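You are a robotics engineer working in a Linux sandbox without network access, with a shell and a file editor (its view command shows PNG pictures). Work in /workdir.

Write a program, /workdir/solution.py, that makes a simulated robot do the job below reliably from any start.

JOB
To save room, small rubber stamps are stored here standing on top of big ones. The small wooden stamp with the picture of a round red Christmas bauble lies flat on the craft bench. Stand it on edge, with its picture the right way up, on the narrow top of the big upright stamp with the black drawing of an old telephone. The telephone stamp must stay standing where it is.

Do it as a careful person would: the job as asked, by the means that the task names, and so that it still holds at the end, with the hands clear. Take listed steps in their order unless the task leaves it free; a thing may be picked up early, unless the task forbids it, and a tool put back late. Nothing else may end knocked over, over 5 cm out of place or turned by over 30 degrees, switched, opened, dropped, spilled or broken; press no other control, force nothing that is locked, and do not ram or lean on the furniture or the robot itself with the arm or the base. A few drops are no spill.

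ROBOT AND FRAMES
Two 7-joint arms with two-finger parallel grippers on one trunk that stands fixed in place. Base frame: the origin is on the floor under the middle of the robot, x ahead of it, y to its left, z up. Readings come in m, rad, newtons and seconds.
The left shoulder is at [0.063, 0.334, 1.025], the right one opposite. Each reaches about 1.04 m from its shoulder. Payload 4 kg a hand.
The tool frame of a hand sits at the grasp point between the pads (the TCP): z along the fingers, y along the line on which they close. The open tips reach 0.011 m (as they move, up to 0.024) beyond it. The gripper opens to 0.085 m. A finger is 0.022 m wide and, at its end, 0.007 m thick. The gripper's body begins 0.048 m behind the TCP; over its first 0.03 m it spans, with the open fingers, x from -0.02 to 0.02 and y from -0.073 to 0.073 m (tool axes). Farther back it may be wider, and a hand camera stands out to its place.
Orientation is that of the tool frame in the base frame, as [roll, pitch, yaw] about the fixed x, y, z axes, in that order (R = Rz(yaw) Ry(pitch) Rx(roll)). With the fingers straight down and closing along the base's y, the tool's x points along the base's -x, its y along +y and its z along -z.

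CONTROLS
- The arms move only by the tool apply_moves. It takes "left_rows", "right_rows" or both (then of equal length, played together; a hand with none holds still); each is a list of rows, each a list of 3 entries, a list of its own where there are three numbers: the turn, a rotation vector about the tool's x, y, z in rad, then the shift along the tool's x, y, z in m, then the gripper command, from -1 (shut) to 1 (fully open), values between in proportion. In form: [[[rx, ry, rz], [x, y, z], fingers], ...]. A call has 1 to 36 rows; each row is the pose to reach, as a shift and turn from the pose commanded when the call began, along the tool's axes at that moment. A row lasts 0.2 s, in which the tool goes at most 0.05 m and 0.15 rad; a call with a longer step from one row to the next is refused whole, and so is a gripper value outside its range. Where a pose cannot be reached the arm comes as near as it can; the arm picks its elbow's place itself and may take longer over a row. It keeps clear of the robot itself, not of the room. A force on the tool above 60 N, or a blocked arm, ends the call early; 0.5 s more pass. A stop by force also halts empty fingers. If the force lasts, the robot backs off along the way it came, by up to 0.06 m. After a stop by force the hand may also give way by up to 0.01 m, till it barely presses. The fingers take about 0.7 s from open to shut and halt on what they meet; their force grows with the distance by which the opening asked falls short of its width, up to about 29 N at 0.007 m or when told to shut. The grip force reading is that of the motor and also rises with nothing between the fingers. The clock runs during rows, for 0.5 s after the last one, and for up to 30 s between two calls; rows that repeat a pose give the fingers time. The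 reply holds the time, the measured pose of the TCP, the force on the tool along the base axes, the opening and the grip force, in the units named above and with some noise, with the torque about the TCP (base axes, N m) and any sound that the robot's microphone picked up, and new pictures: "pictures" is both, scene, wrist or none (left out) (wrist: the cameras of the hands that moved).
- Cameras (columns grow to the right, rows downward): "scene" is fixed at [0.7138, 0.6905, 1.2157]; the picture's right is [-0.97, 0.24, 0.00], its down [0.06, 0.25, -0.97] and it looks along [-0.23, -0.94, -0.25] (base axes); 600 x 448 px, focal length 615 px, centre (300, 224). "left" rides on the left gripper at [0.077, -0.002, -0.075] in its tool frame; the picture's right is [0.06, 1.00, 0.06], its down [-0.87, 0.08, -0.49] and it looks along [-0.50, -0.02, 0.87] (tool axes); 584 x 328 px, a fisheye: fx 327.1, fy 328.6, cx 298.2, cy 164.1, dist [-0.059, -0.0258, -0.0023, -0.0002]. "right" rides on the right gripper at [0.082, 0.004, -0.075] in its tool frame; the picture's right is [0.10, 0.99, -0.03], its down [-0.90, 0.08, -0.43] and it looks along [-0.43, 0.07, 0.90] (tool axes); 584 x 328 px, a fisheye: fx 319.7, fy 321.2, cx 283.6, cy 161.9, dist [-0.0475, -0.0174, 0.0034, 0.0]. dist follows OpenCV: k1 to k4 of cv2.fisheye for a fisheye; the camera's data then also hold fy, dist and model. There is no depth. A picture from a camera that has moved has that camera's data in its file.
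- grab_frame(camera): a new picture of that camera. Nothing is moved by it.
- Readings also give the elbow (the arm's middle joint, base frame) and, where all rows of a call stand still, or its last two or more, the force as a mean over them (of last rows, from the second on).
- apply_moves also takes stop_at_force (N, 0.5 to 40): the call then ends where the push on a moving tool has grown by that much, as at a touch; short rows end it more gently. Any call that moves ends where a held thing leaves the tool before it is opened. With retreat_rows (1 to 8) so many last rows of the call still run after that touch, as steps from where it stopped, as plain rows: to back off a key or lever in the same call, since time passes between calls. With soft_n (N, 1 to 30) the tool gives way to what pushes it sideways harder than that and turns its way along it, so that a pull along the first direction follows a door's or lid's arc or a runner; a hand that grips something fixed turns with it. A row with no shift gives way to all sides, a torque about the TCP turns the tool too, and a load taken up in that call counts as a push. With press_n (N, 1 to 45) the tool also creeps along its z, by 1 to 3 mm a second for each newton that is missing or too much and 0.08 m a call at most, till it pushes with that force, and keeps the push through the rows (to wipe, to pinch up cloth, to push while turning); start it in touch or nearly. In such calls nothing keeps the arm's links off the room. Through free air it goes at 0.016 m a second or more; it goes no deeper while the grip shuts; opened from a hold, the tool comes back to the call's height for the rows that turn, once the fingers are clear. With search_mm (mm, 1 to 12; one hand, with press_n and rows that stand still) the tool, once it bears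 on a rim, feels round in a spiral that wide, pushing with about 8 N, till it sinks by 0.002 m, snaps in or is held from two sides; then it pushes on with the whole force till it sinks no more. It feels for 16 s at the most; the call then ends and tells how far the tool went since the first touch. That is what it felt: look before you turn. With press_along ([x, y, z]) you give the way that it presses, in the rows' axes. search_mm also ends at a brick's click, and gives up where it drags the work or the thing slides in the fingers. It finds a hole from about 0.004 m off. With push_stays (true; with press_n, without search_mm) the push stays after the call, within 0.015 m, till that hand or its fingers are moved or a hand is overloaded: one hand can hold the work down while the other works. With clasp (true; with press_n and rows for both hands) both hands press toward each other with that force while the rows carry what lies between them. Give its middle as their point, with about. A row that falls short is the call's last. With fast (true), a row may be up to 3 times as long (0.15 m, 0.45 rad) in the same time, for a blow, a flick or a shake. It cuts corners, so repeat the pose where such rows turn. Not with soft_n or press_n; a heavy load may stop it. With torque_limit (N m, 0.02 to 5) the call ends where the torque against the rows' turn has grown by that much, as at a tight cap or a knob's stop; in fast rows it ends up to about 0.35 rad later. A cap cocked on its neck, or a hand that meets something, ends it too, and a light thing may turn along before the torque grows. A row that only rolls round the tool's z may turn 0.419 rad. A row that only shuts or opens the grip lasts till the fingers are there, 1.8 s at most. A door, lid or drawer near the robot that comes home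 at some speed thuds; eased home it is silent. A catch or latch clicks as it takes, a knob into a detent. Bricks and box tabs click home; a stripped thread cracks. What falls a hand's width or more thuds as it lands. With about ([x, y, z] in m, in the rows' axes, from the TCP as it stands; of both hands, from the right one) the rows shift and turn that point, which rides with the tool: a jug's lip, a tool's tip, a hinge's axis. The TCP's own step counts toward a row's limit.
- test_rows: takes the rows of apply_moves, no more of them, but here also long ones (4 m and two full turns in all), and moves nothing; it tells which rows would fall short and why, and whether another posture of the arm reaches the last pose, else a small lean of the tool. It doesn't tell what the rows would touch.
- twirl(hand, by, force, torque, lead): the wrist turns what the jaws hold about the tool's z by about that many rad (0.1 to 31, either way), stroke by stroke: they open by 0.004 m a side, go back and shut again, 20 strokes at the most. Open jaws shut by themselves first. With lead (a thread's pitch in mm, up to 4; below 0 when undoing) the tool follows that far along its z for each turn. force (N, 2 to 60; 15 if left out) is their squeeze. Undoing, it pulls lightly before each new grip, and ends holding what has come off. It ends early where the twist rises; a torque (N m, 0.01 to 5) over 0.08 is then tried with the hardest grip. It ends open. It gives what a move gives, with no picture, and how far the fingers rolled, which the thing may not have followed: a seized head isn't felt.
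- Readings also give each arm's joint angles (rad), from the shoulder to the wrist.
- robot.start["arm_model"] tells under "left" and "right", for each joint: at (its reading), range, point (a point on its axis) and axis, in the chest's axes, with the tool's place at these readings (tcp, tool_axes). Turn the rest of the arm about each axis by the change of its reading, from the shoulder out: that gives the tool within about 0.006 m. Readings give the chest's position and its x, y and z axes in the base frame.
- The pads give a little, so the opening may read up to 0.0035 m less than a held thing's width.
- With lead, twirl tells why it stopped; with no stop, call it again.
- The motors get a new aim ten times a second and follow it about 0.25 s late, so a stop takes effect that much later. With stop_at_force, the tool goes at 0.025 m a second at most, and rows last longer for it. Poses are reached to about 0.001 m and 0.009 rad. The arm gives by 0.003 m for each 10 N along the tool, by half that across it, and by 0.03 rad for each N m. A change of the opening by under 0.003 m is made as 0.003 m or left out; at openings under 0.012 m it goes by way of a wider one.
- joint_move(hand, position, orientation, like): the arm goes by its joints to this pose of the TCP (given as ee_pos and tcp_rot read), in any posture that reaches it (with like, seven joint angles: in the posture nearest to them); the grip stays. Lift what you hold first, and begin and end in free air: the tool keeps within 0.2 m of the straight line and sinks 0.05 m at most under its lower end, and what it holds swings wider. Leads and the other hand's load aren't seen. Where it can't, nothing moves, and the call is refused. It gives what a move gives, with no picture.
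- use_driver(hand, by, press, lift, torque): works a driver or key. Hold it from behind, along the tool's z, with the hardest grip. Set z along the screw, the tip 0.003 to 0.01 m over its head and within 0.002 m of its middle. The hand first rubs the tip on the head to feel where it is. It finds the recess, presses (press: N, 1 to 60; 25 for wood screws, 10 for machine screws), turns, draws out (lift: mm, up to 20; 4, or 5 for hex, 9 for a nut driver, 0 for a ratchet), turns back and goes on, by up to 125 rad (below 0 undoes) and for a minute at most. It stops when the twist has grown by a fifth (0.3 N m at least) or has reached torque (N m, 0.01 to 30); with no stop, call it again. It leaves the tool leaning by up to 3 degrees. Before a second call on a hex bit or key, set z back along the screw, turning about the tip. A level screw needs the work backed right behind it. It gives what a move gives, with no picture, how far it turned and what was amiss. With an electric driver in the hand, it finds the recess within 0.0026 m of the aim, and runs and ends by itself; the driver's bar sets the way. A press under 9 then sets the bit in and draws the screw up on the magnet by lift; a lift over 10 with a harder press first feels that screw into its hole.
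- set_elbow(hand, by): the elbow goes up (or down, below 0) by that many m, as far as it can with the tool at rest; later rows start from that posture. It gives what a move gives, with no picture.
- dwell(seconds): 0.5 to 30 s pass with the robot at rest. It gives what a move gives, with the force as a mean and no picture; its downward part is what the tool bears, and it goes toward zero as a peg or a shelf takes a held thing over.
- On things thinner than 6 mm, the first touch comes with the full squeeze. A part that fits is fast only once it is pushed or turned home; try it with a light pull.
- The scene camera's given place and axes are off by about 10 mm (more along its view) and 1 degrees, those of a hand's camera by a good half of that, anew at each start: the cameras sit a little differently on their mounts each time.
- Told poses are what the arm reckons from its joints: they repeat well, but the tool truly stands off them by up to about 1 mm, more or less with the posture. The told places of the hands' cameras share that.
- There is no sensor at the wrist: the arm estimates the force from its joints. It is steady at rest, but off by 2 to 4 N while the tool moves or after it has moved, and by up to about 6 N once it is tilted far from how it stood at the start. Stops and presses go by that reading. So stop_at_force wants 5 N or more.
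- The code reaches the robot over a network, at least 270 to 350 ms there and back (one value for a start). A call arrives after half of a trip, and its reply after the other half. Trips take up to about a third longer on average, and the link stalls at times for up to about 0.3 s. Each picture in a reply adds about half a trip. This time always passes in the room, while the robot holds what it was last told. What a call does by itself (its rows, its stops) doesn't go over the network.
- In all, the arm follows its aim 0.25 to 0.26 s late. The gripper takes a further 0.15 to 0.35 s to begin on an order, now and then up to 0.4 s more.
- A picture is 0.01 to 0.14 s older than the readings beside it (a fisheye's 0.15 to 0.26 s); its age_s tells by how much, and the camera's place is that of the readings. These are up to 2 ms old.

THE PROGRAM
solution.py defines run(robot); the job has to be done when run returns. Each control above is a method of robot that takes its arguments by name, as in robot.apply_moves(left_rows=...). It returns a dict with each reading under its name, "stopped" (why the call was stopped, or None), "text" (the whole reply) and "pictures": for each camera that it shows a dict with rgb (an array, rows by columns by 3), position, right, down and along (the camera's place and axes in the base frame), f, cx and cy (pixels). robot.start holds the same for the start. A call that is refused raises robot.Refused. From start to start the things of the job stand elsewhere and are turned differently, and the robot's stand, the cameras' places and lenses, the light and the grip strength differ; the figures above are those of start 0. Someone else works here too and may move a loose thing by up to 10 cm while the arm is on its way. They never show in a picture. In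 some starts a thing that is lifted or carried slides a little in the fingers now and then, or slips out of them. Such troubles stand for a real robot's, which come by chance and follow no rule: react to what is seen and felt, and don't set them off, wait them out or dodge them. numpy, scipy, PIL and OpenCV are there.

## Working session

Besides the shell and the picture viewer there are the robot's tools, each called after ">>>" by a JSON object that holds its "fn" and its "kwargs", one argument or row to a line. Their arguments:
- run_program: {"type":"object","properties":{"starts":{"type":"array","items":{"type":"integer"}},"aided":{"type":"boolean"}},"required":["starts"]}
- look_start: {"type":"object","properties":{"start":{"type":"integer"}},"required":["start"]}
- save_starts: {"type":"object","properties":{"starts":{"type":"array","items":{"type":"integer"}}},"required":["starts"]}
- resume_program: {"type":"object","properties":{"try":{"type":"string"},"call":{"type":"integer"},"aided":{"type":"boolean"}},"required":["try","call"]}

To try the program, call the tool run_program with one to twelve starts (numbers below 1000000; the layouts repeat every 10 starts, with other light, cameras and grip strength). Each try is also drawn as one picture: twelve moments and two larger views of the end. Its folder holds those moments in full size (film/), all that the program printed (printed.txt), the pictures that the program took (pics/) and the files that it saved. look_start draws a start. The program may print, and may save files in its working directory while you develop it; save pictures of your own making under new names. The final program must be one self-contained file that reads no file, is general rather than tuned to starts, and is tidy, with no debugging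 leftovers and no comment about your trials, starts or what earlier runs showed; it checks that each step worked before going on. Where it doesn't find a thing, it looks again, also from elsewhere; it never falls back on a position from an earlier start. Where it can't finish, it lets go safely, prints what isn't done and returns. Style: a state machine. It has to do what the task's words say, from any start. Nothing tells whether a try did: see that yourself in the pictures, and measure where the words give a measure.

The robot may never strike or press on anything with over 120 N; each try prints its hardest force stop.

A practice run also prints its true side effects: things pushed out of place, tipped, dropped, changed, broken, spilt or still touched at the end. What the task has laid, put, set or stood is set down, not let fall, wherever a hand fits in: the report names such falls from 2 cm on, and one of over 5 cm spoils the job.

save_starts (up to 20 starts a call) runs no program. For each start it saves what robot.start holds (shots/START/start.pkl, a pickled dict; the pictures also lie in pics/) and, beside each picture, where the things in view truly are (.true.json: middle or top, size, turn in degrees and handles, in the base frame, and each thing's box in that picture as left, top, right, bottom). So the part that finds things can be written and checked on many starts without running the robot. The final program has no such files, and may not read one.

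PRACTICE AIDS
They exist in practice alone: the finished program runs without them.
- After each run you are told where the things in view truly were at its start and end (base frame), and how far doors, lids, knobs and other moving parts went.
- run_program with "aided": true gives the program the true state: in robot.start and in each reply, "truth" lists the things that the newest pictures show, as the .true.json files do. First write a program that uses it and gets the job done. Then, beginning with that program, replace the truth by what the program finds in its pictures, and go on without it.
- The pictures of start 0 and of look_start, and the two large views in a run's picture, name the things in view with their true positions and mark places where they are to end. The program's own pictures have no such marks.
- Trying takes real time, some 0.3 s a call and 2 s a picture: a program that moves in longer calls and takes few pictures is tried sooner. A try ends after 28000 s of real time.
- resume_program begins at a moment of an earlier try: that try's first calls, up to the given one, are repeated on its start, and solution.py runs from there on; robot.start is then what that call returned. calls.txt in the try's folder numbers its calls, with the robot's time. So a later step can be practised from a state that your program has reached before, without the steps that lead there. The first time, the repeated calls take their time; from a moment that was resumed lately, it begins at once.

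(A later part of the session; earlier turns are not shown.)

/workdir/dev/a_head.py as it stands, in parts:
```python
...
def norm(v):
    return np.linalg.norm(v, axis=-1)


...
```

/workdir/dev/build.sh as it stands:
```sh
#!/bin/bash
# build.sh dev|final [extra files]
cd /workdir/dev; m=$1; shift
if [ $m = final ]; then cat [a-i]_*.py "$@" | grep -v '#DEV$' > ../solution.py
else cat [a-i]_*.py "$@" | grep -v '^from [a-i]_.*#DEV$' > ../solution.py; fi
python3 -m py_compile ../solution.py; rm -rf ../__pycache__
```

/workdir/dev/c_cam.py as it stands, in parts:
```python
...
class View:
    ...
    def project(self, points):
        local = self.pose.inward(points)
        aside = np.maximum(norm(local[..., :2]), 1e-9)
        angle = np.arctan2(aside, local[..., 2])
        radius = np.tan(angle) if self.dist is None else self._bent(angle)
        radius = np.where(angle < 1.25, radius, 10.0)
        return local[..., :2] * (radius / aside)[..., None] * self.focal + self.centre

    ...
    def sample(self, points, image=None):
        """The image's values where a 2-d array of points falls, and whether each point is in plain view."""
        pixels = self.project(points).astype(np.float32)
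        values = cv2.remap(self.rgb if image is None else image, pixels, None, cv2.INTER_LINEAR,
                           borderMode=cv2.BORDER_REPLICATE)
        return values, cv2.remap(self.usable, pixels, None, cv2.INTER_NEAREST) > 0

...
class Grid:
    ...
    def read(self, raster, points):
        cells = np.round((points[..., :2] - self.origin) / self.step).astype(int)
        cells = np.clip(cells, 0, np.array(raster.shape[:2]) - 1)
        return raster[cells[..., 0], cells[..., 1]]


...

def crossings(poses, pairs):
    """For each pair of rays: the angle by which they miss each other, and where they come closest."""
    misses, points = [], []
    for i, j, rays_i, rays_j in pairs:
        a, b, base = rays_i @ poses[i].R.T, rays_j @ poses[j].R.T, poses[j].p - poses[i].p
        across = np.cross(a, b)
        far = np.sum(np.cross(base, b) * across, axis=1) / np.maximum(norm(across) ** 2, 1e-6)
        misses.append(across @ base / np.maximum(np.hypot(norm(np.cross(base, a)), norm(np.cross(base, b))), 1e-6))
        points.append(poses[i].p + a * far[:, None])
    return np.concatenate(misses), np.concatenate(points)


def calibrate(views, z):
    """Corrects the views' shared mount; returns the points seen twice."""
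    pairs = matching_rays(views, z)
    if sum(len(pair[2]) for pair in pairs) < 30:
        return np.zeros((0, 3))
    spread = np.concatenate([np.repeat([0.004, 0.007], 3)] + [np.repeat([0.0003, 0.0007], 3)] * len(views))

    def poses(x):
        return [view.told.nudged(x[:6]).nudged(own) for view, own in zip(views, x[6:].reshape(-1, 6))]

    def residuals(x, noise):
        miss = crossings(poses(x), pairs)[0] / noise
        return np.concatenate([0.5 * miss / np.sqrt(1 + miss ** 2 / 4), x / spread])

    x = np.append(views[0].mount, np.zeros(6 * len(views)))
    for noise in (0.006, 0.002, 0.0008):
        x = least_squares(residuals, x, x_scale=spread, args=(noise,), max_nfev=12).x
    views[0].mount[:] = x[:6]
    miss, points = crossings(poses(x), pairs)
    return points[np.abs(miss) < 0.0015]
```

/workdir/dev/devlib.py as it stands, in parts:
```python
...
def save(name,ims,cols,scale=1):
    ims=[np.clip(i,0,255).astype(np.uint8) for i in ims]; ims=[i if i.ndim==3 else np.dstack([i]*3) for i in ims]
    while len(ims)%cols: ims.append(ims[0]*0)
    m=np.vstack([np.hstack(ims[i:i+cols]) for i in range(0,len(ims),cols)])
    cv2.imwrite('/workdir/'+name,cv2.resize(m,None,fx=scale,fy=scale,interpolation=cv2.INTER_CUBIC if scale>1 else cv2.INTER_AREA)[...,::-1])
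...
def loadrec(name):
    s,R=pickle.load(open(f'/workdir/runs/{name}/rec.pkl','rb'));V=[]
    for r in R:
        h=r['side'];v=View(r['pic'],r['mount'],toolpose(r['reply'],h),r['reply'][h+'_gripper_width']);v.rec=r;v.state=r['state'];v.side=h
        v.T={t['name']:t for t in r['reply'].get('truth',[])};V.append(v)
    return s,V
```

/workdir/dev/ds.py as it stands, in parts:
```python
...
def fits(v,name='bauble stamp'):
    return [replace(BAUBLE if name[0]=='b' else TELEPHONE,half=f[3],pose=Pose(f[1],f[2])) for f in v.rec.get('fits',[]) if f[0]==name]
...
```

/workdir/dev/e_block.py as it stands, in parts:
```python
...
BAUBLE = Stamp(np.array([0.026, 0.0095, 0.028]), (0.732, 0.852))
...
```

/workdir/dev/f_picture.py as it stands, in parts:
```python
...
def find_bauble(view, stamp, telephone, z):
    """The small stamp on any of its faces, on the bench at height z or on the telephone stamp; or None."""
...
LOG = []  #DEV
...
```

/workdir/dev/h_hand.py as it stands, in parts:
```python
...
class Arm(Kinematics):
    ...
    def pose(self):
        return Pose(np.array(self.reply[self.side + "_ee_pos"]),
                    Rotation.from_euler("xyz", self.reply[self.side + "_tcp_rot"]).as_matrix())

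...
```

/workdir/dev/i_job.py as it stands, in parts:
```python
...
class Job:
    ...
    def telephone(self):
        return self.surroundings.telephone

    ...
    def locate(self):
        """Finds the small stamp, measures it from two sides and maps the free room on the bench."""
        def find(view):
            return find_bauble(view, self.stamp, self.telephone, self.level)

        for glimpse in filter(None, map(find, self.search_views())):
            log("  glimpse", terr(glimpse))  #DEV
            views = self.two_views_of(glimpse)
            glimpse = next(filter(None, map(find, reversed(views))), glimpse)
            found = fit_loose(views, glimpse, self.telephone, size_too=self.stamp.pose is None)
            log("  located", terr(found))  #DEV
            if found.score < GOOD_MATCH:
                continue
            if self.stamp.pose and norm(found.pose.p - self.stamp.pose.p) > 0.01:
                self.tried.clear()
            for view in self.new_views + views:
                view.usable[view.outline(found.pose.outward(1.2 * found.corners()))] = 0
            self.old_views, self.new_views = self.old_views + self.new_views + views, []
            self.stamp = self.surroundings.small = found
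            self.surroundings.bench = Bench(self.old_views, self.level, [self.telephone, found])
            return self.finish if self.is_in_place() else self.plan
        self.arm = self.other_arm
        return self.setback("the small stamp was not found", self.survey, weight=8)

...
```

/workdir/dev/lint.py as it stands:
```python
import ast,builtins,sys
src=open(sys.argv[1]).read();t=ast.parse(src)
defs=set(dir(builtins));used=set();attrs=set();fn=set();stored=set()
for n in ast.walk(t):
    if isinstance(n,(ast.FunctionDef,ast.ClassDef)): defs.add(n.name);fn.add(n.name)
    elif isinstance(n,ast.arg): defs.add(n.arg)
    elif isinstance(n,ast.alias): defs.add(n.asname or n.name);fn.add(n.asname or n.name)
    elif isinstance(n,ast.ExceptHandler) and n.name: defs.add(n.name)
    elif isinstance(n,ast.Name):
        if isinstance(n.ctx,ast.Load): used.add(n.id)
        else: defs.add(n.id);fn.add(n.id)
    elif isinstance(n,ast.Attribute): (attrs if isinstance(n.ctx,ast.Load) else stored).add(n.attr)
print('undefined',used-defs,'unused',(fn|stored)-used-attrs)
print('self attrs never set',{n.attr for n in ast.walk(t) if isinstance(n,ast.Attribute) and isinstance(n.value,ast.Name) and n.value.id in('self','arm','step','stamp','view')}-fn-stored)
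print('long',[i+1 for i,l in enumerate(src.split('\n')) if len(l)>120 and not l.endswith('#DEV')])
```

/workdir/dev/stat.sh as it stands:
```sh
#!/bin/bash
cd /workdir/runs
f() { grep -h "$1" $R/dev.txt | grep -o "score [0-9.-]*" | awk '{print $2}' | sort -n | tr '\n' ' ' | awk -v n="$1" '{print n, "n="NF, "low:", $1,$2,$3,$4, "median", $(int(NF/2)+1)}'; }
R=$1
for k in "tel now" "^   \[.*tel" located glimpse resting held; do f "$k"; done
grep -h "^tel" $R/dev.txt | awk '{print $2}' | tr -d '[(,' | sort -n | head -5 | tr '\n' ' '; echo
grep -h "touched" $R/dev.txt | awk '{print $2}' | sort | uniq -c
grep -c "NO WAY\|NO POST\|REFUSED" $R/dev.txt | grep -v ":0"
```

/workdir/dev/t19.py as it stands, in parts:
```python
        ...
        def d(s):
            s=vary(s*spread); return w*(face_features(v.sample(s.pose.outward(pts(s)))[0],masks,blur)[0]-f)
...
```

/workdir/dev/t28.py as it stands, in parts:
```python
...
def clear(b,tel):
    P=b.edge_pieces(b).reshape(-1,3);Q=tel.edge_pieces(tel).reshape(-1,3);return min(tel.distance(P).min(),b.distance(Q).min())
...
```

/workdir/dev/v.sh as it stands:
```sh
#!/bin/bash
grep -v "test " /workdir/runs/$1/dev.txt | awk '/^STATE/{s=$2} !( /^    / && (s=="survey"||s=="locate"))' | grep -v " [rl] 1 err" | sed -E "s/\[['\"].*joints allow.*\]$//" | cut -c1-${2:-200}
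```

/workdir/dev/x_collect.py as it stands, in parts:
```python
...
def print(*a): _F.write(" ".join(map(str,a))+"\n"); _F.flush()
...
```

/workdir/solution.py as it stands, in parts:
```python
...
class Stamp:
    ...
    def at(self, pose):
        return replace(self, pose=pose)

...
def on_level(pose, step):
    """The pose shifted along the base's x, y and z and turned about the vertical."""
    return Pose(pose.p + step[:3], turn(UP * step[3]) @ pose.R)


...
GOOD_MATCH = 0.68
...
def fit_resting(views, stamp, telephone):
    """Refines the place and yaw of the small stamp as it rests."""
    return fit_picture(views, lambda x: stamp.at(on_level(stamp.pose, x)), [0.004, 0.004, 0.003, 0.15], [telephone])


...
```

View /workdir/o.png

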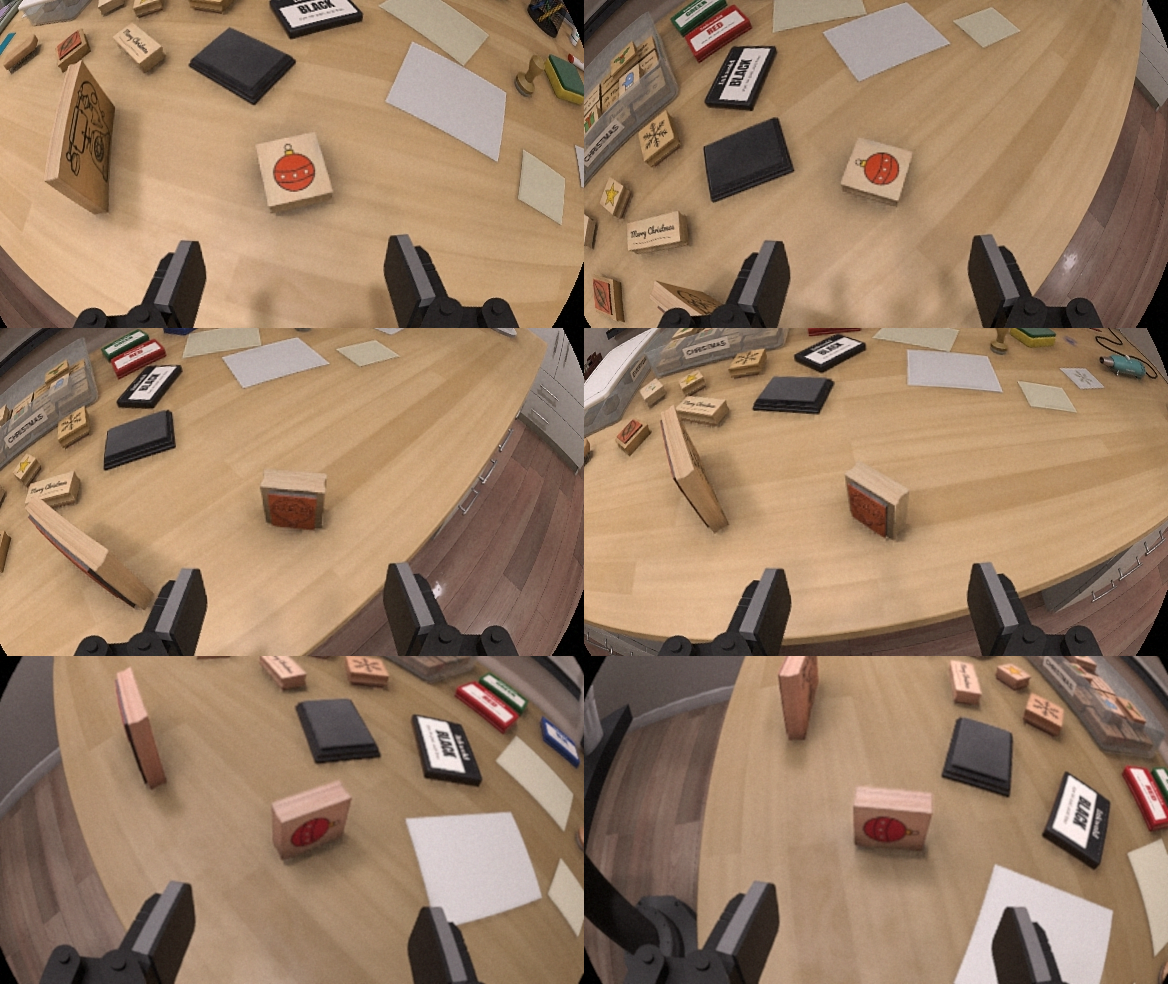

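```bash
cd /workdir/dev; cat > t32.py <<'E'
from ds import *
F=sorted(glob.glob('../runs/01[34]_*/rec.pkl'))[int(sys.argv[1])::2]
for f in F:
    n=f.split('/')[2]; s,V=loadrec(n); tel={}; leaf=None; W=[]
    for v in V:
        for t in fits(v,'telephone stamp'): tel.setdefault(v.side,t)
        leaf=v.T.get('leaf stamp',leaf)
    if not leaf: continue
    c=np.array(leaf['centre'])
    for i,v in enumerate(V):
        if v.state not in('survey','locate','extra','check','finish') or not v.sample(c[None,None])[1].all(): continue
        t=tel[v.side]
        import f_picture; o=red_patches; px=v.project(c)
        f_picture.red_patches=lambda a,b:[m for m in o(a,b) if norm(m-px)<30]
        LOG.clear(); find_bauble(v,BAUBLE,t,t.pose.p[2]-t.half[2])
        if LOG: W.append((max(e[1] for e in LOG),round(float(norm(v.pose.p-c)),2),i))
    print(n,len(W),sorted(W)[::-1][:4],'near',sorted(W,key=lambda e:e[1])[:2],flush=True)
E
export OMP_NUM_THREADS=1; python3 t32.py 0 > a.txt 2>&1 & python3 t32.py 1 > b.txt 2>&1; wait; cat a.txt b.txt; ./stat.sh '009*' 2>&1 | grep located; ./stat.sh '010*' 2>&1 | grep located
```

```text
013_start20 13 [(0.66, 0.54, 2), (0.61, 0.41, 3), (0.6, 0.46, 33), (0.56, 0.46, 52)] near [(0.02, 0.35, 48), (0.55, 0.36, 36)]
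013_start22 8 [(0.7, 0.62, 43), (0.68, 0.62, 0), (0.56, 0.38, 39), (0.47, 0.46, 22)] near [(0.16, 0.31, 38), (0.56, 0.38, 39)]
013_start24 4 [(0.56, 0.39, 5), (0.41, 0.41, 35), (0.13, 0.55, 17), (0.08, 0.38, 3)] near [(0.08, 0.38, 3), (0.56, 0.39, 5)]
013_start26 11 [(0.49, 0.45, 35), (0.26, 0.53, 32), (0.26, 0.53, 6), (0.22, 0.55, 17)] near [(0.18, 0.42, 3), (0.22, 0.43, 5)]
013_start28 12 [(0.72, 0.64, 0), (0.67, 0.45, 40), (0.58, 0.5, 2), (0.57, 0.42, 3)] near [(0.46, 0.41, 5), (0.55, 0.41, 38)]
014_start20 19 [(0.7, 0.54, 2), (0.63, 0.42, 3), (0.55, 0.46, 51), (0.54, 0.46, 71)] near [(-0.0, 0.35, 67), (0.46, 0.39, 5)]
014_start22 8 [(0.7, 0.62, 44), (0.67, 0.62, 0), (0.5, 0.49, 14), (0.46, 0.31, 39)] near [(0.46, 0.31, 39), (0.4, 0.38, 40)]
014_start25 7 [(0.64, 0.52, 2), (0.63, 0.52, 48), (0.48, 0.35, 5), (0.42, 0.35, 3)] near [(0.25, 0.33, 41), (0.42, 0.35, 3)]
014_start28 15 [(0.72, 0.64, 0), (0.66, 0.44, 57), (0.62, 0.47, 29), (0.61, 0.43, 3)] near [(0.46, 0.41, 5), (0.21, 0.42, 55)]
013_start21 5 [(0.25, 0.53, 6), (0.15, 0.46, 40), (0.09, 0.46, 24), (0.08, 0.62, 0)] near [(0.09, 0.46, 24), (0.15, 0.46, 40)]
013_start23 7 [(0.96, 0.47, 38), (0.47, 0.54, 39), (0.24, 0.44, 5), (0.16, 0.57, 22)] near [(0.24, 0.44, 5), (0.11, 0.46, 40)]
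013_start25 9 [(0.64, 0.52, 2), (0.63, 0.52, 45), (0.47, 0.35, 5), (0.42, 0.36, 3)] near [(0.08, 0.33, 38), (0.47, 0.35, 5)]
013_start27 9 [(0.63, 0.56, 2), (0.61, 0.39, 3), (0.46, 0.37, 5), (0.44, 0.41, 43)] near [(0.05, 0.36, 4), (0.46, 0.37, 5)]
013_start39 9 [(0.45, 0.43, 41), (0.44, 0.36, 5), (0.38, 0.39, 30), (0.34, 0.6, 16)] near [(0.44, 0.36, 5), (0.16, 0.38, 3)]
014_start21 8 [(0.51, 0.48, 14), (0.27, 0.53, 6), (0.27, 0.47, 39), (0.22, 0.52, 24)] near [(0.13, 0.39, 38), (0.14, 0.46, 23)]
014_start23 12 [(0.46, 0.37, 31), (0.39, 0.54, 50), (0.36, 0.51, 25), (0.24, 0.44, 5)] near [(0.46, 0.37, 31), (0.23, 0.44, 3)]
014_start26 11 [(0.5, 0.45, 49), (0.27, 0.53, 46), (0.26, 0.53, 6), (0.26, 0.51, 31)] near [(0.16, 0.42, 3), (0.23, 0.43, 5)]
014_start39 7 [(0.57, 0.43, 56), (0.45, 0.36, 5), (0.44, 0.43, 54), (0.41, 0.38, 43)] near [(0.45, 0.36, 5), (0.41, 0.38, 43)]
located n=28 low: 0.77 0.77 0.78 0.80 median 0.88
located n=24 low: 0.76 0.81 0.87 0.88 median 0.93
```

```bash
cd /workdir/dev; python3 - <<'E'
def sub(f,a,b):
    s=open(f).read(); assert s.count(a)==1,(f,a,s.count(a)); open(f,'w').write(s.replace(a,b))
sub('i_job.py','''            if found.score < GOOD_MATCH:
                continue''','''            if found.score < GOOD_MATCH and fit_resting(views[-1:], found, self.telephone).score < GOOD_MATCH:
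                continue''')
sub('c_cam.py','''def crossings(poses, pairs):
    """For each pair of rays: the angle by which they miss each other, and where they come closest."""
    misses, points = [], []
    for i, j, rays_i, rays_j in pairs:
        a, b, base = rays_i @ poses[i].R.T, rays_j @ poses[j].R.T, poses[j].p - poses[i].p
        across = np.cross(a, b)
        far = np.sum(np.cross(base, b) * across, axis=1) / np.maximum(norm(across) ** 2, 1e-6)
        misses.append(across @ base / np.maximum(np.hypot(norm(np.cross(base, a)), norm(np.cross(base, b))), 1e-6))
        points.append(poses[i].p + a * far[:, None])
    return np.concatenate(misses), np.concatenate(points)
''','''def ray_misses(poses, pairs):
    """For each pair of rays, the angle by which they miss each other."""
    misses = []
    for i, j, rays_i, rays_j in pairs:
        a, b, base = rays_i @ poses[i].R.T, rays_j @ poses[j].R.T, poses[j].p - poses[i].p
        lever = np.hypot(norm(np.cross(base, a)), norm(np.cross(base, b)))
        misses.append(np.cross(a, b) @ base / np.maximum(lever, 1e-6))
    return np.concatenate(misses)
''')
sub('c_cam.py','''    """Corrects the views' shared mount; returns the points seen twice."""''','''    """Corrects the views' shared mount, so that rays to the same corner meet."""''')
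sub('c_cam.py','        return np.zeros((0, 3))\n','        return\n')
sub('c_cam.py','crossings(poses(x), pairs)[0] / noise','ray_misses(poses(x), pairs) / noise')
sub('c_cam.py','''    miss, points = crossings(poses(x), pairs)
    return points[np.abs(miss) < 0.0015]
''','')
E
cat > x_moved.py <<'E'


# practice harness: falsifies what the program believes, as if a stamp had been moved after it was measured
_Job = Job
class Job(_Job):
    left = 1
    def plan(self):
        k = int(abs(self.robot.start["left_ee_pos"][0]) * 1e4); rng = np.random.default_rng(k)
        if self.left:
            keep = self.stamp, self.surroundings.telephone
            a = rng.uniform(0, 6.3); d = np.append(rng.uniform(.015, .09) * np.array([-.6 * abs(np.cos(a)), np.sin(a), 0]), rng.uniform(-.3, .3))
            if k % 2: self.stamp = self.surroundings.small = self.stamp.at(on_level(self.stamp.pose, d))
            else: self.surroundings.telephone = self.telephone.at(on_level(self.telephone.pose, d))
            state = super().plan()
            if state == self.approach and (k % 2 or self.step.final):
                self.left = 0; print("belief moved:", "bauble" if k % 2 else "telephone", d)
                return state
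            self.stamp, self.surroundings.telephone = keep; self.surroundings.small = self.stamp
            if state != self.approach: return state
            self.tried.clear()
        return super().plan()
E
./build.sh dev x_moved.py; python3 lint.py ../solution.py
```

```text
undefined set() unused {'__matmul__', '_'}
self attrs never set set()
long [1702]
```

>>> {"fn": "run_program", "kwargs": {
  "starts": [30,31,32,33,34,35,36,37,38,29],
  "aided": true
}}

```text
start 30: the program ran to its end; ended at 244 s after 113 calls; force stops 0; side effects: none; picture: runs/015_start30/film.png
truly, at the start (base frame, m): bauble stamp middle [0.754, -0.077, 0.875], turned -80.0 degrees; telephone stamp middle [0.718, 0.132, 0.906], turned 31.0 degrees
truly, at the end (base frame, m): bauble stamp middle [0.721, 0.127, 0.977], turned -149.0 degrees; telephone stamp middle [0.718, 0.132, 0.906], turned 31.0 degrees; greeting stamp middle [0.862, 0.171, 0.875], turned -115.0 degrees; leaf stamp middle [0.845, 0.311, 0.875], turned -123.0 degrees; lamp head middle [0.709, -0.739, 1.056], turned to 0.0 degrees (shut -80.0, open 20.0); ink pad middle [0.872, 0.03, 0.871], turned -108.0 degrees; star stamp middle [0.952, 0.22, 0.875], turned -57.0 degrees; stamp brush middle [0.818, 0.479, 0.88], turned -51.0 degrees; daisy stamp middle [0.965, 0.321, 0.875], turned -47.0 degrees; snowflake stamp middle [0.977, 0.117, 0.875], turned -94.0 degrees
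truly, parts that move: lamp head turns from -80 (shut) to 20 (open) degrees: 0 at the start, 0 to 0 on the way, 0 at the end
belief moved: bauble [-0.0115  0.0297  0.     -0.1621]
Setback: the small stamp has moved
Done: the bauble stamp stands upright on the telephone stamp.

start 31: the program ran to its end; ended at 313 s after 134 calls; force stops 0; side effects: none; picture: runs/015_start31/film.png
truly, at the start (base frame, m): bauble stamp middle [0.705, -0.175, 0.862], turned -78.0 degrees; telephone stamp middle [0.687, 0.124, 0.893], turned -26.0 degrees
truly, at the end (base frame, m): bauble stamp middle [0.685, 0.119, 0.964], turned 155.0 degrees; telephone stamp middle [0.687, 0.124, 0.893], turned -26.0 degrees; greeting stamp middle [0.864, 0.061, 0.862], turned -66.0 degrees; ink pad middle [0.865, -0.122, 0.858], turned -114.0 degrees; leaf stamp middle [0.881, 0.178, 0.862], turned -126.0 degrees; snowflake stamp middle [0.97, -0.039, 0.862], turned -39.0 degrees; star stamp middle [0.975, 0.076, 0.862], turned -80.0 degrees; daisy stamp middle [0.976, 0.162, 0.862], turned -51.0 degrees
belief moved: bauble [-0.0427 -0.0007  0.      0.1876]
Setback: the small stamp has moved
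Setback: stopped in row 9 (right hand): the held thing left the tool; the commanded pose is now the measured one
Done: the bauble stamp stands upright on the telephone stamp.

start 32: the program ran to its end; ended at 291 s after 134 calls; force stops 0; side effects: none; picture: runs/015_start32/film.png
truly, at the start (base frame, m): bauble stamp middle [0.797, -0.199, 0.873], turned -94.0 degrees; telephone stamp middle [0.745, 0.109, 0.904], turned -180.0 degrees
truly, at the end (base frame, m): bauble stamp middle [0.744, 0.11, 0.975], turned 179.0 degrees; telephone stamp middle [0.745, 0.109, 0.904], turned -180.0 degrees; ink pad middle [0.899, -0.097, 0.869], turned -54.0 degrees; greeting stamp middle [0.938, 0.025, 0.873], turned -124.0 degrees; leaf stamp middle [0.938, 0.162, 0.873], turned -29.0 degrees; snowflake stamp middle [1.037, -0.048, 0.873], turned -122.0 degrees; star stamp middle [1.041, 0.051, 0.873], turned -100.0 degrees; blank card middle [0.866, -0.315, 0.862], turned -136.0 degrees; ink pad lid middle [1.026, -0.166, 0.867], turned -114.0 degrees; daisy stamp middle [1.061, 0.157, 0.873], turned -68.0 degrees
belief moved: bauble [-0.0471  0.0191  0.      0.2055]
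Setback: the small stamp has moved
Setback: stopped in row 10 (right hand): the held thing left the tool; the commanded pose is now the measured one
Setback: the small stamp is no longer held
Done: the bauble stamp stands upright on the telephone stamp.

start 33: the program ran to its end; ended at 507 s after 237 calls; force stops 0; side effects: none; picture: runs/015_start33/film.png
truly, at the start (base frame, m): bauble stamp middle [0.809, -0.065, 0.866], turned -96.0 degrees; telephone stamp middle [0.711, 0.159, 0.897], turned -45.0 degrees
truly, at the end (base frame, m): bauble stamp middle [0.707, 0.155, 0.968], turned 135.0 degrees; telephone stamp middle [0.711, 0.159, 0.897], turned -45.0 degrees; ink pad middle [0.928, -0.014, 0.862], turned -61.0 degrees; greeting stamp middle [0.931, 0.21, 0.866], turned -91.0 degrees; leaf stamp middle [0.896, 0.343, 0.866], turned -91.0 degrees
truly, parts that move: lamp head turns from -80 (shut) to 20 (open) degrees: 0 at the start, 0 to 0 on the way, 0 at the end
belief moved: bauble [-0.0172 -0.0343  0.     -0.0302]
Setback: the small stamp has moved
Setback: stopped in row 4 (left hand): the held thing left the tool; the commanded pose is now the measured one
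Setback: stopped in row 4 (left hand): the held thing left the tool; the commanded pose is now the measured one
Setback: stopped in row 11 (left hand): the held thing left the tool; the commanded pose is now the measured one
Done: the bauble stamp stands upright on the telephone stamp.

start 34: the program ran to its end; ended at 177 s after 87 calls; force stops 0; side effects: none; picture: runs/015_start34/film.png
truly, at the start (base frame, m): bauble stamp middle [0.823, -0.082, 0.873], turned -103.0 degrees; telephone stamp middle [0.726, 0.212, 0.904], turned 167.0 degrees
truly, at the end (base frame, m): bauble stamp middle [0.726, 0.217, 0.975], turned -13.0 degrees; telephone stamp middle [0.726, 0.212, 0.904], turned 167.0 degrees; greeting stamp middle [0.924, 0.162, 0.873], turned -135.0 degrees; ink pad middle [0.934, -0.046, 0.869], turned -107.0 degrees; leaf stamp middle [0.927, 0.317, 0.873], turned -73.0 degrees; snowflake stamp middle [1.051, 0.081, 0.873], turned -112.0 degrees; star stamp middle [1.03, 0.198, 0.873], turned -159.0 degrees; blank card middle [0.912, -0.217, 0.862], turned -76.0 degrees; ink pad lid middle [1.048, -0.05, 0.867], turned -91.0 degrees; daisy stamp middle [1.026, 0.295, 0.873], turned -119.0 degrees
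belief moved: bauble [-0.0213 -0.0061  0.      0.1274]
Setback: the small stamp has moved
Setback: stopped in row 21 (right hand): the held thing left the tool; the commanded pose is now the measured one
Done: the bauble stamp stands upright on the telephone stamp.

start 35: the program ran to its end; ended at 273 s after 124 calls; force stops 0; side effects: none; picture: runs/015_start35/film.png
truly, at the start (base frame, m): bauble stamp middle [0.825, -0.123, 0.868], turned -77.0 degrees; telephone stamp middle [0.774, 0.151, 0.899], turned -8.0 degrees
truly, at the end (base frame, m): bauble stamp middle [0.818, 0.099, 0.868], turned -4.0 degrees; telephone stamp middle [0.775, 0.152, 0.899], turned -7.0 degrees; ink pad middle [0.892, -0.028, 0.864], turned -128.0 degrees; greeting stamp middle [0.931, 0.147, 0.868], turned -115.0 degrees; blank card middle [0.955, -0.208, 0.857], turned -89.0 degrees; ink pad lid middle [1.049, -0.054, 0.863], turned -93.0 degrees; snowflake stamp middle [1.053, 0.078, 0.868], turned -72.0 degrees; leaf stamp middle [0.912, 0.27, 0.868], turned -50.0 degrees; star stamp middle [1.037, 0.161, 0.868], turned -134.0 degrees; small card middle [0.95, -0.342, 0.857], turned -127.0 degrees
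belief moved: bauble [-0.0284 -0.0387  0.     -0.1234]
Setback: the small stamp has moved
Setback: stopped in row 14 (right hand): the held thing left the tool; the commanded pose is now the measured one
Setback: no way was found to take the small stamp and stand it up
Setback: no way was found to take the small stamp and stand it up
Setback: no way was found to take the small stamp and stand it up
Setback: no way was found to take the small stamp and stand it up
Not done: the bauble stamp was not stood on the telephone stamp (no way was found to take the small stamp and stand it up).

start 36: the program ran to its end; ended at 237 s after 108 calls; force stops 0; side effects: none; picture: runs/015_start36/film.png
truly, at the start (base frame, m): bauble stamp middle [0.726, -0.206, 0.878], turned -110.0 degrees; telephone stamp middle [0.639, 0.079, 0.909], turned -50.0 degrees
truly, at the end (base frame, m): bauble stamp middle [0.639, 0.08, 0.98], turned -50.0 degrees; telephone stamp middle [0.639, 0.079, 0.909], turned -50.0 degrees; greeting stamp middle [0.869, 0.043, 0.878], turned -105.0 degrees; ink pad middle [0.831, -0.161, 0.874], turned -102.0 degrees; leaf stamp middle [0.874, 0.172, 0.878], turned -89.0 degrees
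belief moved: bauble [-0.0166  0.0439  0.     -0.0738]
Setback: the small stamp has moved
Setback: stopped in row 4 (right hand): the held thing left the tool; the commanded pose is now the measured one
Done: the bauble stamp stands upright on the telephone stamp.

start 37: the program ran to its end; ended at 236 s after 113 calls; force stops 0; side effects: none; picture: runs/015_start37/film.png
truly, at the start (base frame, m): bauble stamp middle [0.814, -0.038, 0.882], turned -77.0 degrees; telephone stamp middle [0.785, 0.161, 0.912], turned 79.0 degrees
truly, at the end (base frame, m): bauble stamp middle [0.79, 0.161, 0.983], turned -102.0 degrees; telephone stamp middle [0.785, 0.161, 0.912], turned 79.0 degrees; greeting stamp middle [0.911, 0.221, 0.882], turned -119.0 degrees; ink pad middle [0.906, 0.077, 0.878], turned -72.0 degrees; leaf stamp middle [0.899, 0.336, 0.882], turned -122.0 degrees; lamp head middle [0.774, -0.712, 1.063], turned to 0.0 degrees (shut -80.0, open 20.0); star stamp middle [1.013, 0.258, 0.882], turned -138.0 degrees; snowflake stamp middle [1.031, 0.142, 0.882], turned -69.0 degrees; daisy stamp middle [0.999, 0.352, 0.882], turned -76.0 degrees; stamp brush middle [0.889, 0.498, 0.887], turned -88.0 degrees
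truly, parts that move: lamp head turns from -80 (shut) to 20 (open) degrees: 0 at the start, 0 to 0 on the way, 0 at the end
belief moved: bauble [-0.033  -0.0566  0.     -0.1693]
Setback: the small stamp has moved
Done: the bauble stamp stands upright on the telephone stamp.

start 38: the program ran to its end; ended at 212 s after 92 calls; force stops 0; side effects: none; picture: runs/015_start38/film.png
truly, at the start (base frame, m): bauble stamp middle [0.802, -0.168, 0.863], turned -110.0 degrees; telephone stamp middle [0.714, 0.051, 0.894], turned 81.0 degrees
truly, at the end (base frame, m): bauble stamp middle [0.719, 0.05, 0.965], turned -99.0 degrees; telephone stamp middle [0.714, 0.051, 0.894], turned 81.0 degrees; greeting stamp middle [0.929, 0.072, 0.863], turned -106.0 degrees; ink pad middle [0.899, -0.063, 0.859], turned -119.0 degrees; leaf stamp middle [0.907, 0.215, 0.863], turned -134.0 degrees
belief moved: bauble [-0.0305 -0.0008  0.      0.1725]
Setback: the small stamp has moved
Done: the bauble stamp stands upright on the telephone stamp.

start 29: the program ran to its end; ended at 336 s after 144 calls; force stops 0; side effects: none; picture: runs/015_start29/film.png
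truly, at the start (base frame, m): bauble stamp middle [0.787, -0.221, 0.863], turned -103.0 degrees; telephone stamp middle [0.798, 0.022, 0.894], turned 34.0 degrees
truly, at the end (base frame, m): bauble stamp middle [0.801, 0.016, 0.965], turned -146.0 degrees; telephone stamp middle [0.798, 0.022, 0.894], turned 34.0 degrees; leaf stamp middle [0.927, 0.165, 0.863], turned -72.0 degrees; greeting stamp middle [0.933, 0.015, 0.863], turned -136.0 degrees; star stamp middle [1.03, 0.048, 0.863], turned -111.0 degrees; daisy stamp middle [1.044, 0.141, 0.863], turned -89.0 degrees; ink pad middle [0.931, -0.138, 0.859], turned -110.0 degrees; stamp brush middle [0.951, 0.34, 0.868], turned -67.0 degrees; snowflake stamp middle [1.043, -0.041, 0.863], turned -86.0 degrees
belief moved: telephone [-0.03    0.0139  0.      0.2702]
Setback: the telephone stamp is not seen where it was
Done: the bauble stamp stands upright on the telephone stamp.
```

```bash
cd /workdir/dev; ./v.sh 015_start35 190 | tail -42 | head -30; python3 - <<'E'
from ds import *
s,V=loadrec('015_start35'); print([(i,v.state) for i,v in enumerate(V)])
ids=[i for i,v in enumerate(V) if v.state=='survey'][-3:]+[len(V)-1]
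save('o.png',[V[i].rgb for i in ids],2)
E
```

```text
STATE grasp right cpu 25.5
    150.5000 r 16 err [ 0.3 -0.3 -0.6] 0.0030 F [-1.5, 0.5, -1.5] w 0.0739  
  resting 0.8200 [20] bau [ 0.6894 -0.15    0.8679] yaw 14.9 tilt 90.0 w 52.1 score 0.97 | ERR [-0.6  1.  -0.1] true 15.0 90
    154.0000 r 3 err [0. 0. 0.] 0.0000 F [-1.5, 0.4, -1.6] w 0.0521  
STATE lift right cpu 25.7
    155.7000 r 4 err [0.  0.1 0.4] 0.0020 F [-0.6, 0.3, -0.9] w 0.0521  
  held [ 0.3  0.2 -0.1] [-0.2  0.2 -0.2] [21] bau [ 0.6895 -0.1501  0.9082] yaw 14.8 tilt 90.3 w 52.1 score 0.96 | ERR [-0.5  0.9  0.2] true 15.0 90
STATE carry right cpu 25.9
    161.3000 r 18 err [-22.3 -78.6  -0.6] 0.4490 F [1.5, 2.2, -0.8] w 0.0000 stopped in row 14 (right hand): the held thing left the tool; the commanded pose is now the measured one 
SETBACK stopped in row 14 (right hand): the held thing left the tool; the commanded pose is now the measured one [0.7494 0.0593 0.9958]
STATE recover right cpu 26.0
    162.8000 r 3 err [0.1 0.  0.2] 0.0010 F [1.8, 2.0, -0.6] w 0.0000  
    165.0000 r 3 err [-0.1  0.  -0.1] 0.0000 F [1.5, 2.3, -0.9] w 0.0745  
    167.3000 r 7 err [ 0.7 -0.6  0.5] 0.0020 F [0.3, 1.3, -1.2] w 0.0745  
STATE survey right cpu 26.0
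bench 0.8569 0.3820
tel [(0.5, [0.772, 0.15]), (0.5, [0.772, 0.15]), (0.49, [0.772, 0.149]), (0.14, [1.034, 0.102]), (0.11, [0.611, -0.001])]
bench 0.8573 0.3397
   [27] tel [0.7737 0.1512 0.8973] yaw -7.4 tilt 0.0 w 125.8 score 0.50 | ERR [-1.3 -0.8 -1.7] true -7.0 0 1.0000 [ 3.099  -6.8948  2.2875 -1.5317  5.411  -1.1229]
STATE locate right cpu 33.2
  glimpse [27] bau [0.8172 0.0985 0.8691] yaw -3.7 tilt 90.0 w 52.1 score 0.88 | ERR [-0.8 -0.5  1.1] true -4.0 90
  located [29] bau [0.8184 0.098  0.8671] yaw -3.9 tilt 90.0 w 52.1 score 0.88 | ERR [ 0.4 -1.  -0.9] true -4.0 90
STATE plan right cpu 38.3
SETBACK no way was found to take the small stamp and stand it up [0.7278 0.0475 0.9977]
STATE locate right cpu 39.9
  glimpse [30] bau [0.8179 0.0976 0.8683] yaw -3.8 tilt 90.0 w 52.1 score 0.88 | ERR [-0.1 -1.4  0.3] true -4.0 90
  located [32] bau [0.818  0.0977 0.8681] yaw -3.9 tilt 90.0 w 52.1 score 0.88 | ERR [-0.  -1.3  0.1] true -4.0 90
STATE plan right cpu 45.3
SETBACK no way was found to take the small stamp and stand it up [0.7748 0.0733 0.9969]
STATE locate right cpu 47.1
[(0, 'survey'), (1, 'survey'), (2, 'survey'), (3, 'survey'), (4, 'survey'), (5, 'survey'), (6, 'locate'), (7, 'locate'), (8, 'approach'), (9, 'locate'), (10, 'locate'), (11, 'locate'), (12, 'approach'), (13, 'grasp'), (14, 'lift'), (15, 'aim'), (16, 'aim'), (17, 'lower'), (18, 'check'), (19, 'approach'), (20, 'grasp'), (21, 'lift'), (22, 'survey'), (23, 'survey'), (24, 'survey'), (25, 'survey'), (26, 'survey'), (27, 'survey'), (28, 'locate'), (29, 'locate'), (30, 'locate'), (31, 'locate'), (32, 'locate'), (33, 'locate'), (34, 'locate'), (35, 'locate'), (36, 'locate'), (37, 'locate'), (38, 'locate')]
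```

View /workdir/o.png

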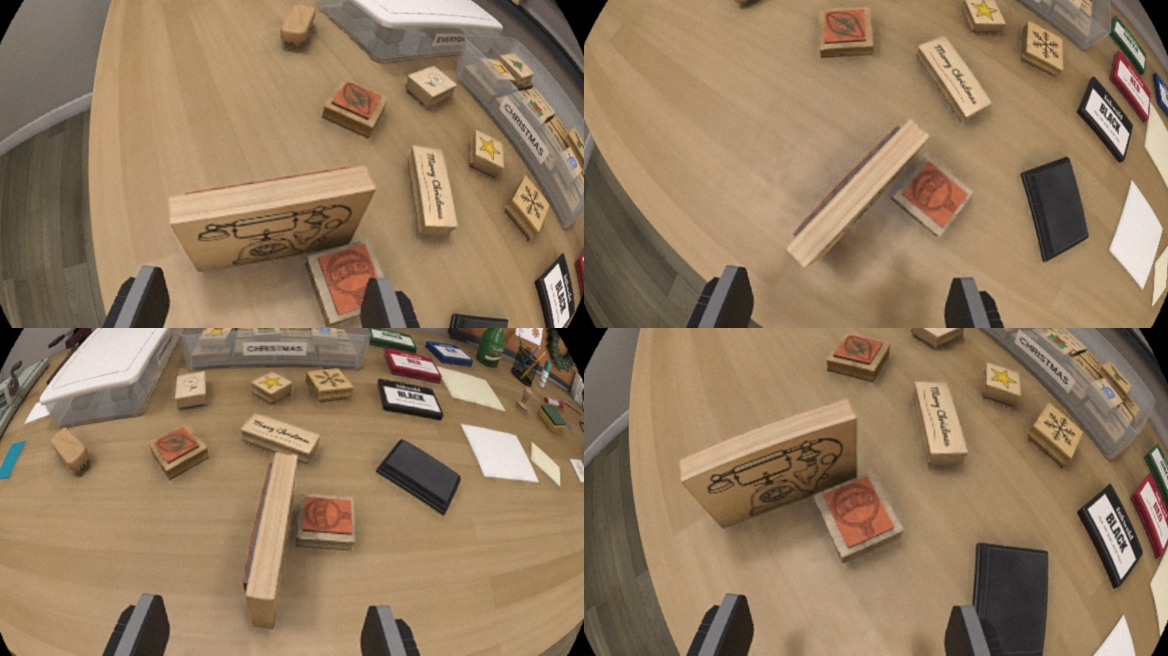

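```bash
cd /workdir/dev; cat > t33.py <<'E'
import glob,re,sys,numpy as np
np.set_printoptions(precision=0,suppress=True)
vec=lambda s:np.array(s.split(),float)
n=0
for f in sorted(glob.glob('../runs/'+sys.argv[1]+'/dev.txt')):
    tel=None;slip=None;n+=1
    for l in open(f):
        if l.startswith('STATE'): st=l.split()[1]
        m=re.match(r'   \[\d+\] tel \[([^]]*)\] yaw (\S+)',l)
        if m: tel=vec(m[1]);a=np.radians(float(m[2]));R=np.array([[np.cos(a),np.sin(a)],[-np.sin(a),np.cos(a)]])
        if l.startswith('  plan'): fin='True' in l
        if l.startswith('SETBACK') and ('left the tool' in l or 'no longer' in l): slip=vec(re.search(r'\[([^]]*)\]',l)[1]),st,fin
        m=re.match(r'  located \[\d+\] bau \[([^]]*)\] yaw \S+ tilt (\S+)',l)
        if m and slip:
            p=vec(m[1]);d=lambda p:np.linalg.norm(np.maximum(np.abs(R@(p-tel)[:2])-[.0635,.012],0))*1e3
            print(f[8:-8],slip[1],'F' if slip[2] else '-',f'h {(slip[0][2]-tel[2]+.043)*1e3:.0f} dtel {d(slip[0]):.0f} -> {d(p):.0f} moved {(p-slip[0])[:2]*1e3} z {(p[2]-tel[2]+.043)*1e3:.0f}');slip=None
print(n)
E
python3 t33.py '0*'
```

```text
Traceback (most recent call last):
  File "/workdir/dev/t33.py", line 12, in <module>
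    if l.startswith('SETBACK') and ('left the tool' in l or 'no longer' in l): slip=vec(re.search(r'\[([^]]*)\]',l)[1]),st,fin
                                                                                        ~~~~~~~~~~~~~~~~~~~~~~~~~~~^^^
TypeError: 'NoneType' object is not subscriptable
```

```bash
cd /workdir/dev; sed -i "s/if l.startswith('SETBACK') and (/if l.startswith('SETBACK') and '[' in l and (/" t33.py; python3 t33.py '0*'
```

```text
008_start27 carry F h 85 dtel 174 -> 201 moved [ 40. -34.] z 12
008_start27 aim - h 50 dtel 192 -> 212 moved [ 13. -22.] z 13
009_start32 carry F h 91 dtel 225 -> 243 moved [  7. -18.] z 12
009_start33 carry - h 68 dtel 205 -> 209 moved [ 8. -4.] z 14
009_start33 carry - h 67 dtel 233 -> 239 moved [-1. -5.] z 13
009_start35 carry F h 101 dtel 204 -> 168 moved [22. 33.] z 12
009_start39 carry F h 106 dtel 90 -> 167 moved [129. -52.] z 12
009_start39 carry F h 93 dtel 112 -> 128 moved [ 35. -23.] z 12
009_start39 lift F h 68 dtel 156 -> 149 moved [ 1. -7.] z 13
010_start46 carry - h 65 dtel 209 -> 211 moved [-14.  -5.] z 11
010_start46 carry F h 77 dtel 189 -> 223 moved [ 34. -28.] z 11
010_start46 carry F h 122 dtel 90 -> 52 moved [ 64. 108.] z 12
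010_start50 lift F h 68 dtel 173 -> 189 moved [ -1. -16.] z 13
010_start52 aim - h 49 dtel 309 -> 306 moved [10.  4.] z 13
010_start53 carry - h 65 dtel 203 -> 194 moved [10.  8.] z 12
011_start27 carry - h 71 dtel 163 -> 248 moved [-31.  80.] z 13
011_start27 carry - h 78 dtel 188 -> 212 moved [12. 29.] z 26
011_start39 carry - h 79 dtel 172 -> 198 moved [ 55. -18.] z 12
012_start20 carry - h 74 dtel 189 -> 215 moved [ 41. -22.] z 29
012_start28 lift - h 61 dtel 180 -> 177 moved [2. 5.] z 13
012_start28 carry - h 76 dtel 250 -> 127 moved [ -6. 123.] z 12
012_start28 lift - h 66 dtel 129 -> 124 moved [8. 5.] z 13
012_start28 carry - h 75 dtel 234 -> 124 moved [ 45. 114.] z 12
013_start39 carry F h 103 dtel 97 -> 181 moved [ 26. -89.] z 12
014_start20 lift - h 62 dtel 185 -> 181 moved [15. 12.] z 11
014_start20 carry - h 70 dtel 178 -> 118 moved [-17.  58.] z 13
014_start28 lift - h 67 dtel 156 -> 151 moved [3. 6.] z 14
014_start28 lift - h 67 dtel 156 -> 146 moved [ 6. 14.] z 14
014_start28 lift - h 67 dtel 150 -> 143 moved [ 6. 11.] z 15
014_start39 carry - h 75 dtel 255 -> 247 moved [44.  5.] z 12
014_start39 carry F h 120 dtel 62 -> 65 moved [-58.  16.] z 14
015_start31 carry F h 101 dtel 175 -> 86 moved [119.  89.] z 11
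015_start32 carry F h 128 dtel 106 -> 77 moved [131.  42.] z 11
015_start32 aim - h 65 dtel 162 -> 154 moved [11.  8.] z 10
015_start33 lift F h 65 dtel 220 -> 230 moved [ -1. -10.] z 12
015_start33 lift F h 65 dtel 222 -> 238 moved [ -2. -17.] z 12
015_start33 carry F h 134 dtel 84 -> 139 moved [116. -43.] z 12
015_start34 carry - h 66 dtel 182 -> 186 moved [ 6. -5.] z 12
015_start35 carry F h 142 dtel 82 -> 35 moved [69. 39.] z 13
015_start36 lift F h 67 dtel 211 -> 200 moved [10. 14.] z 12
105
```

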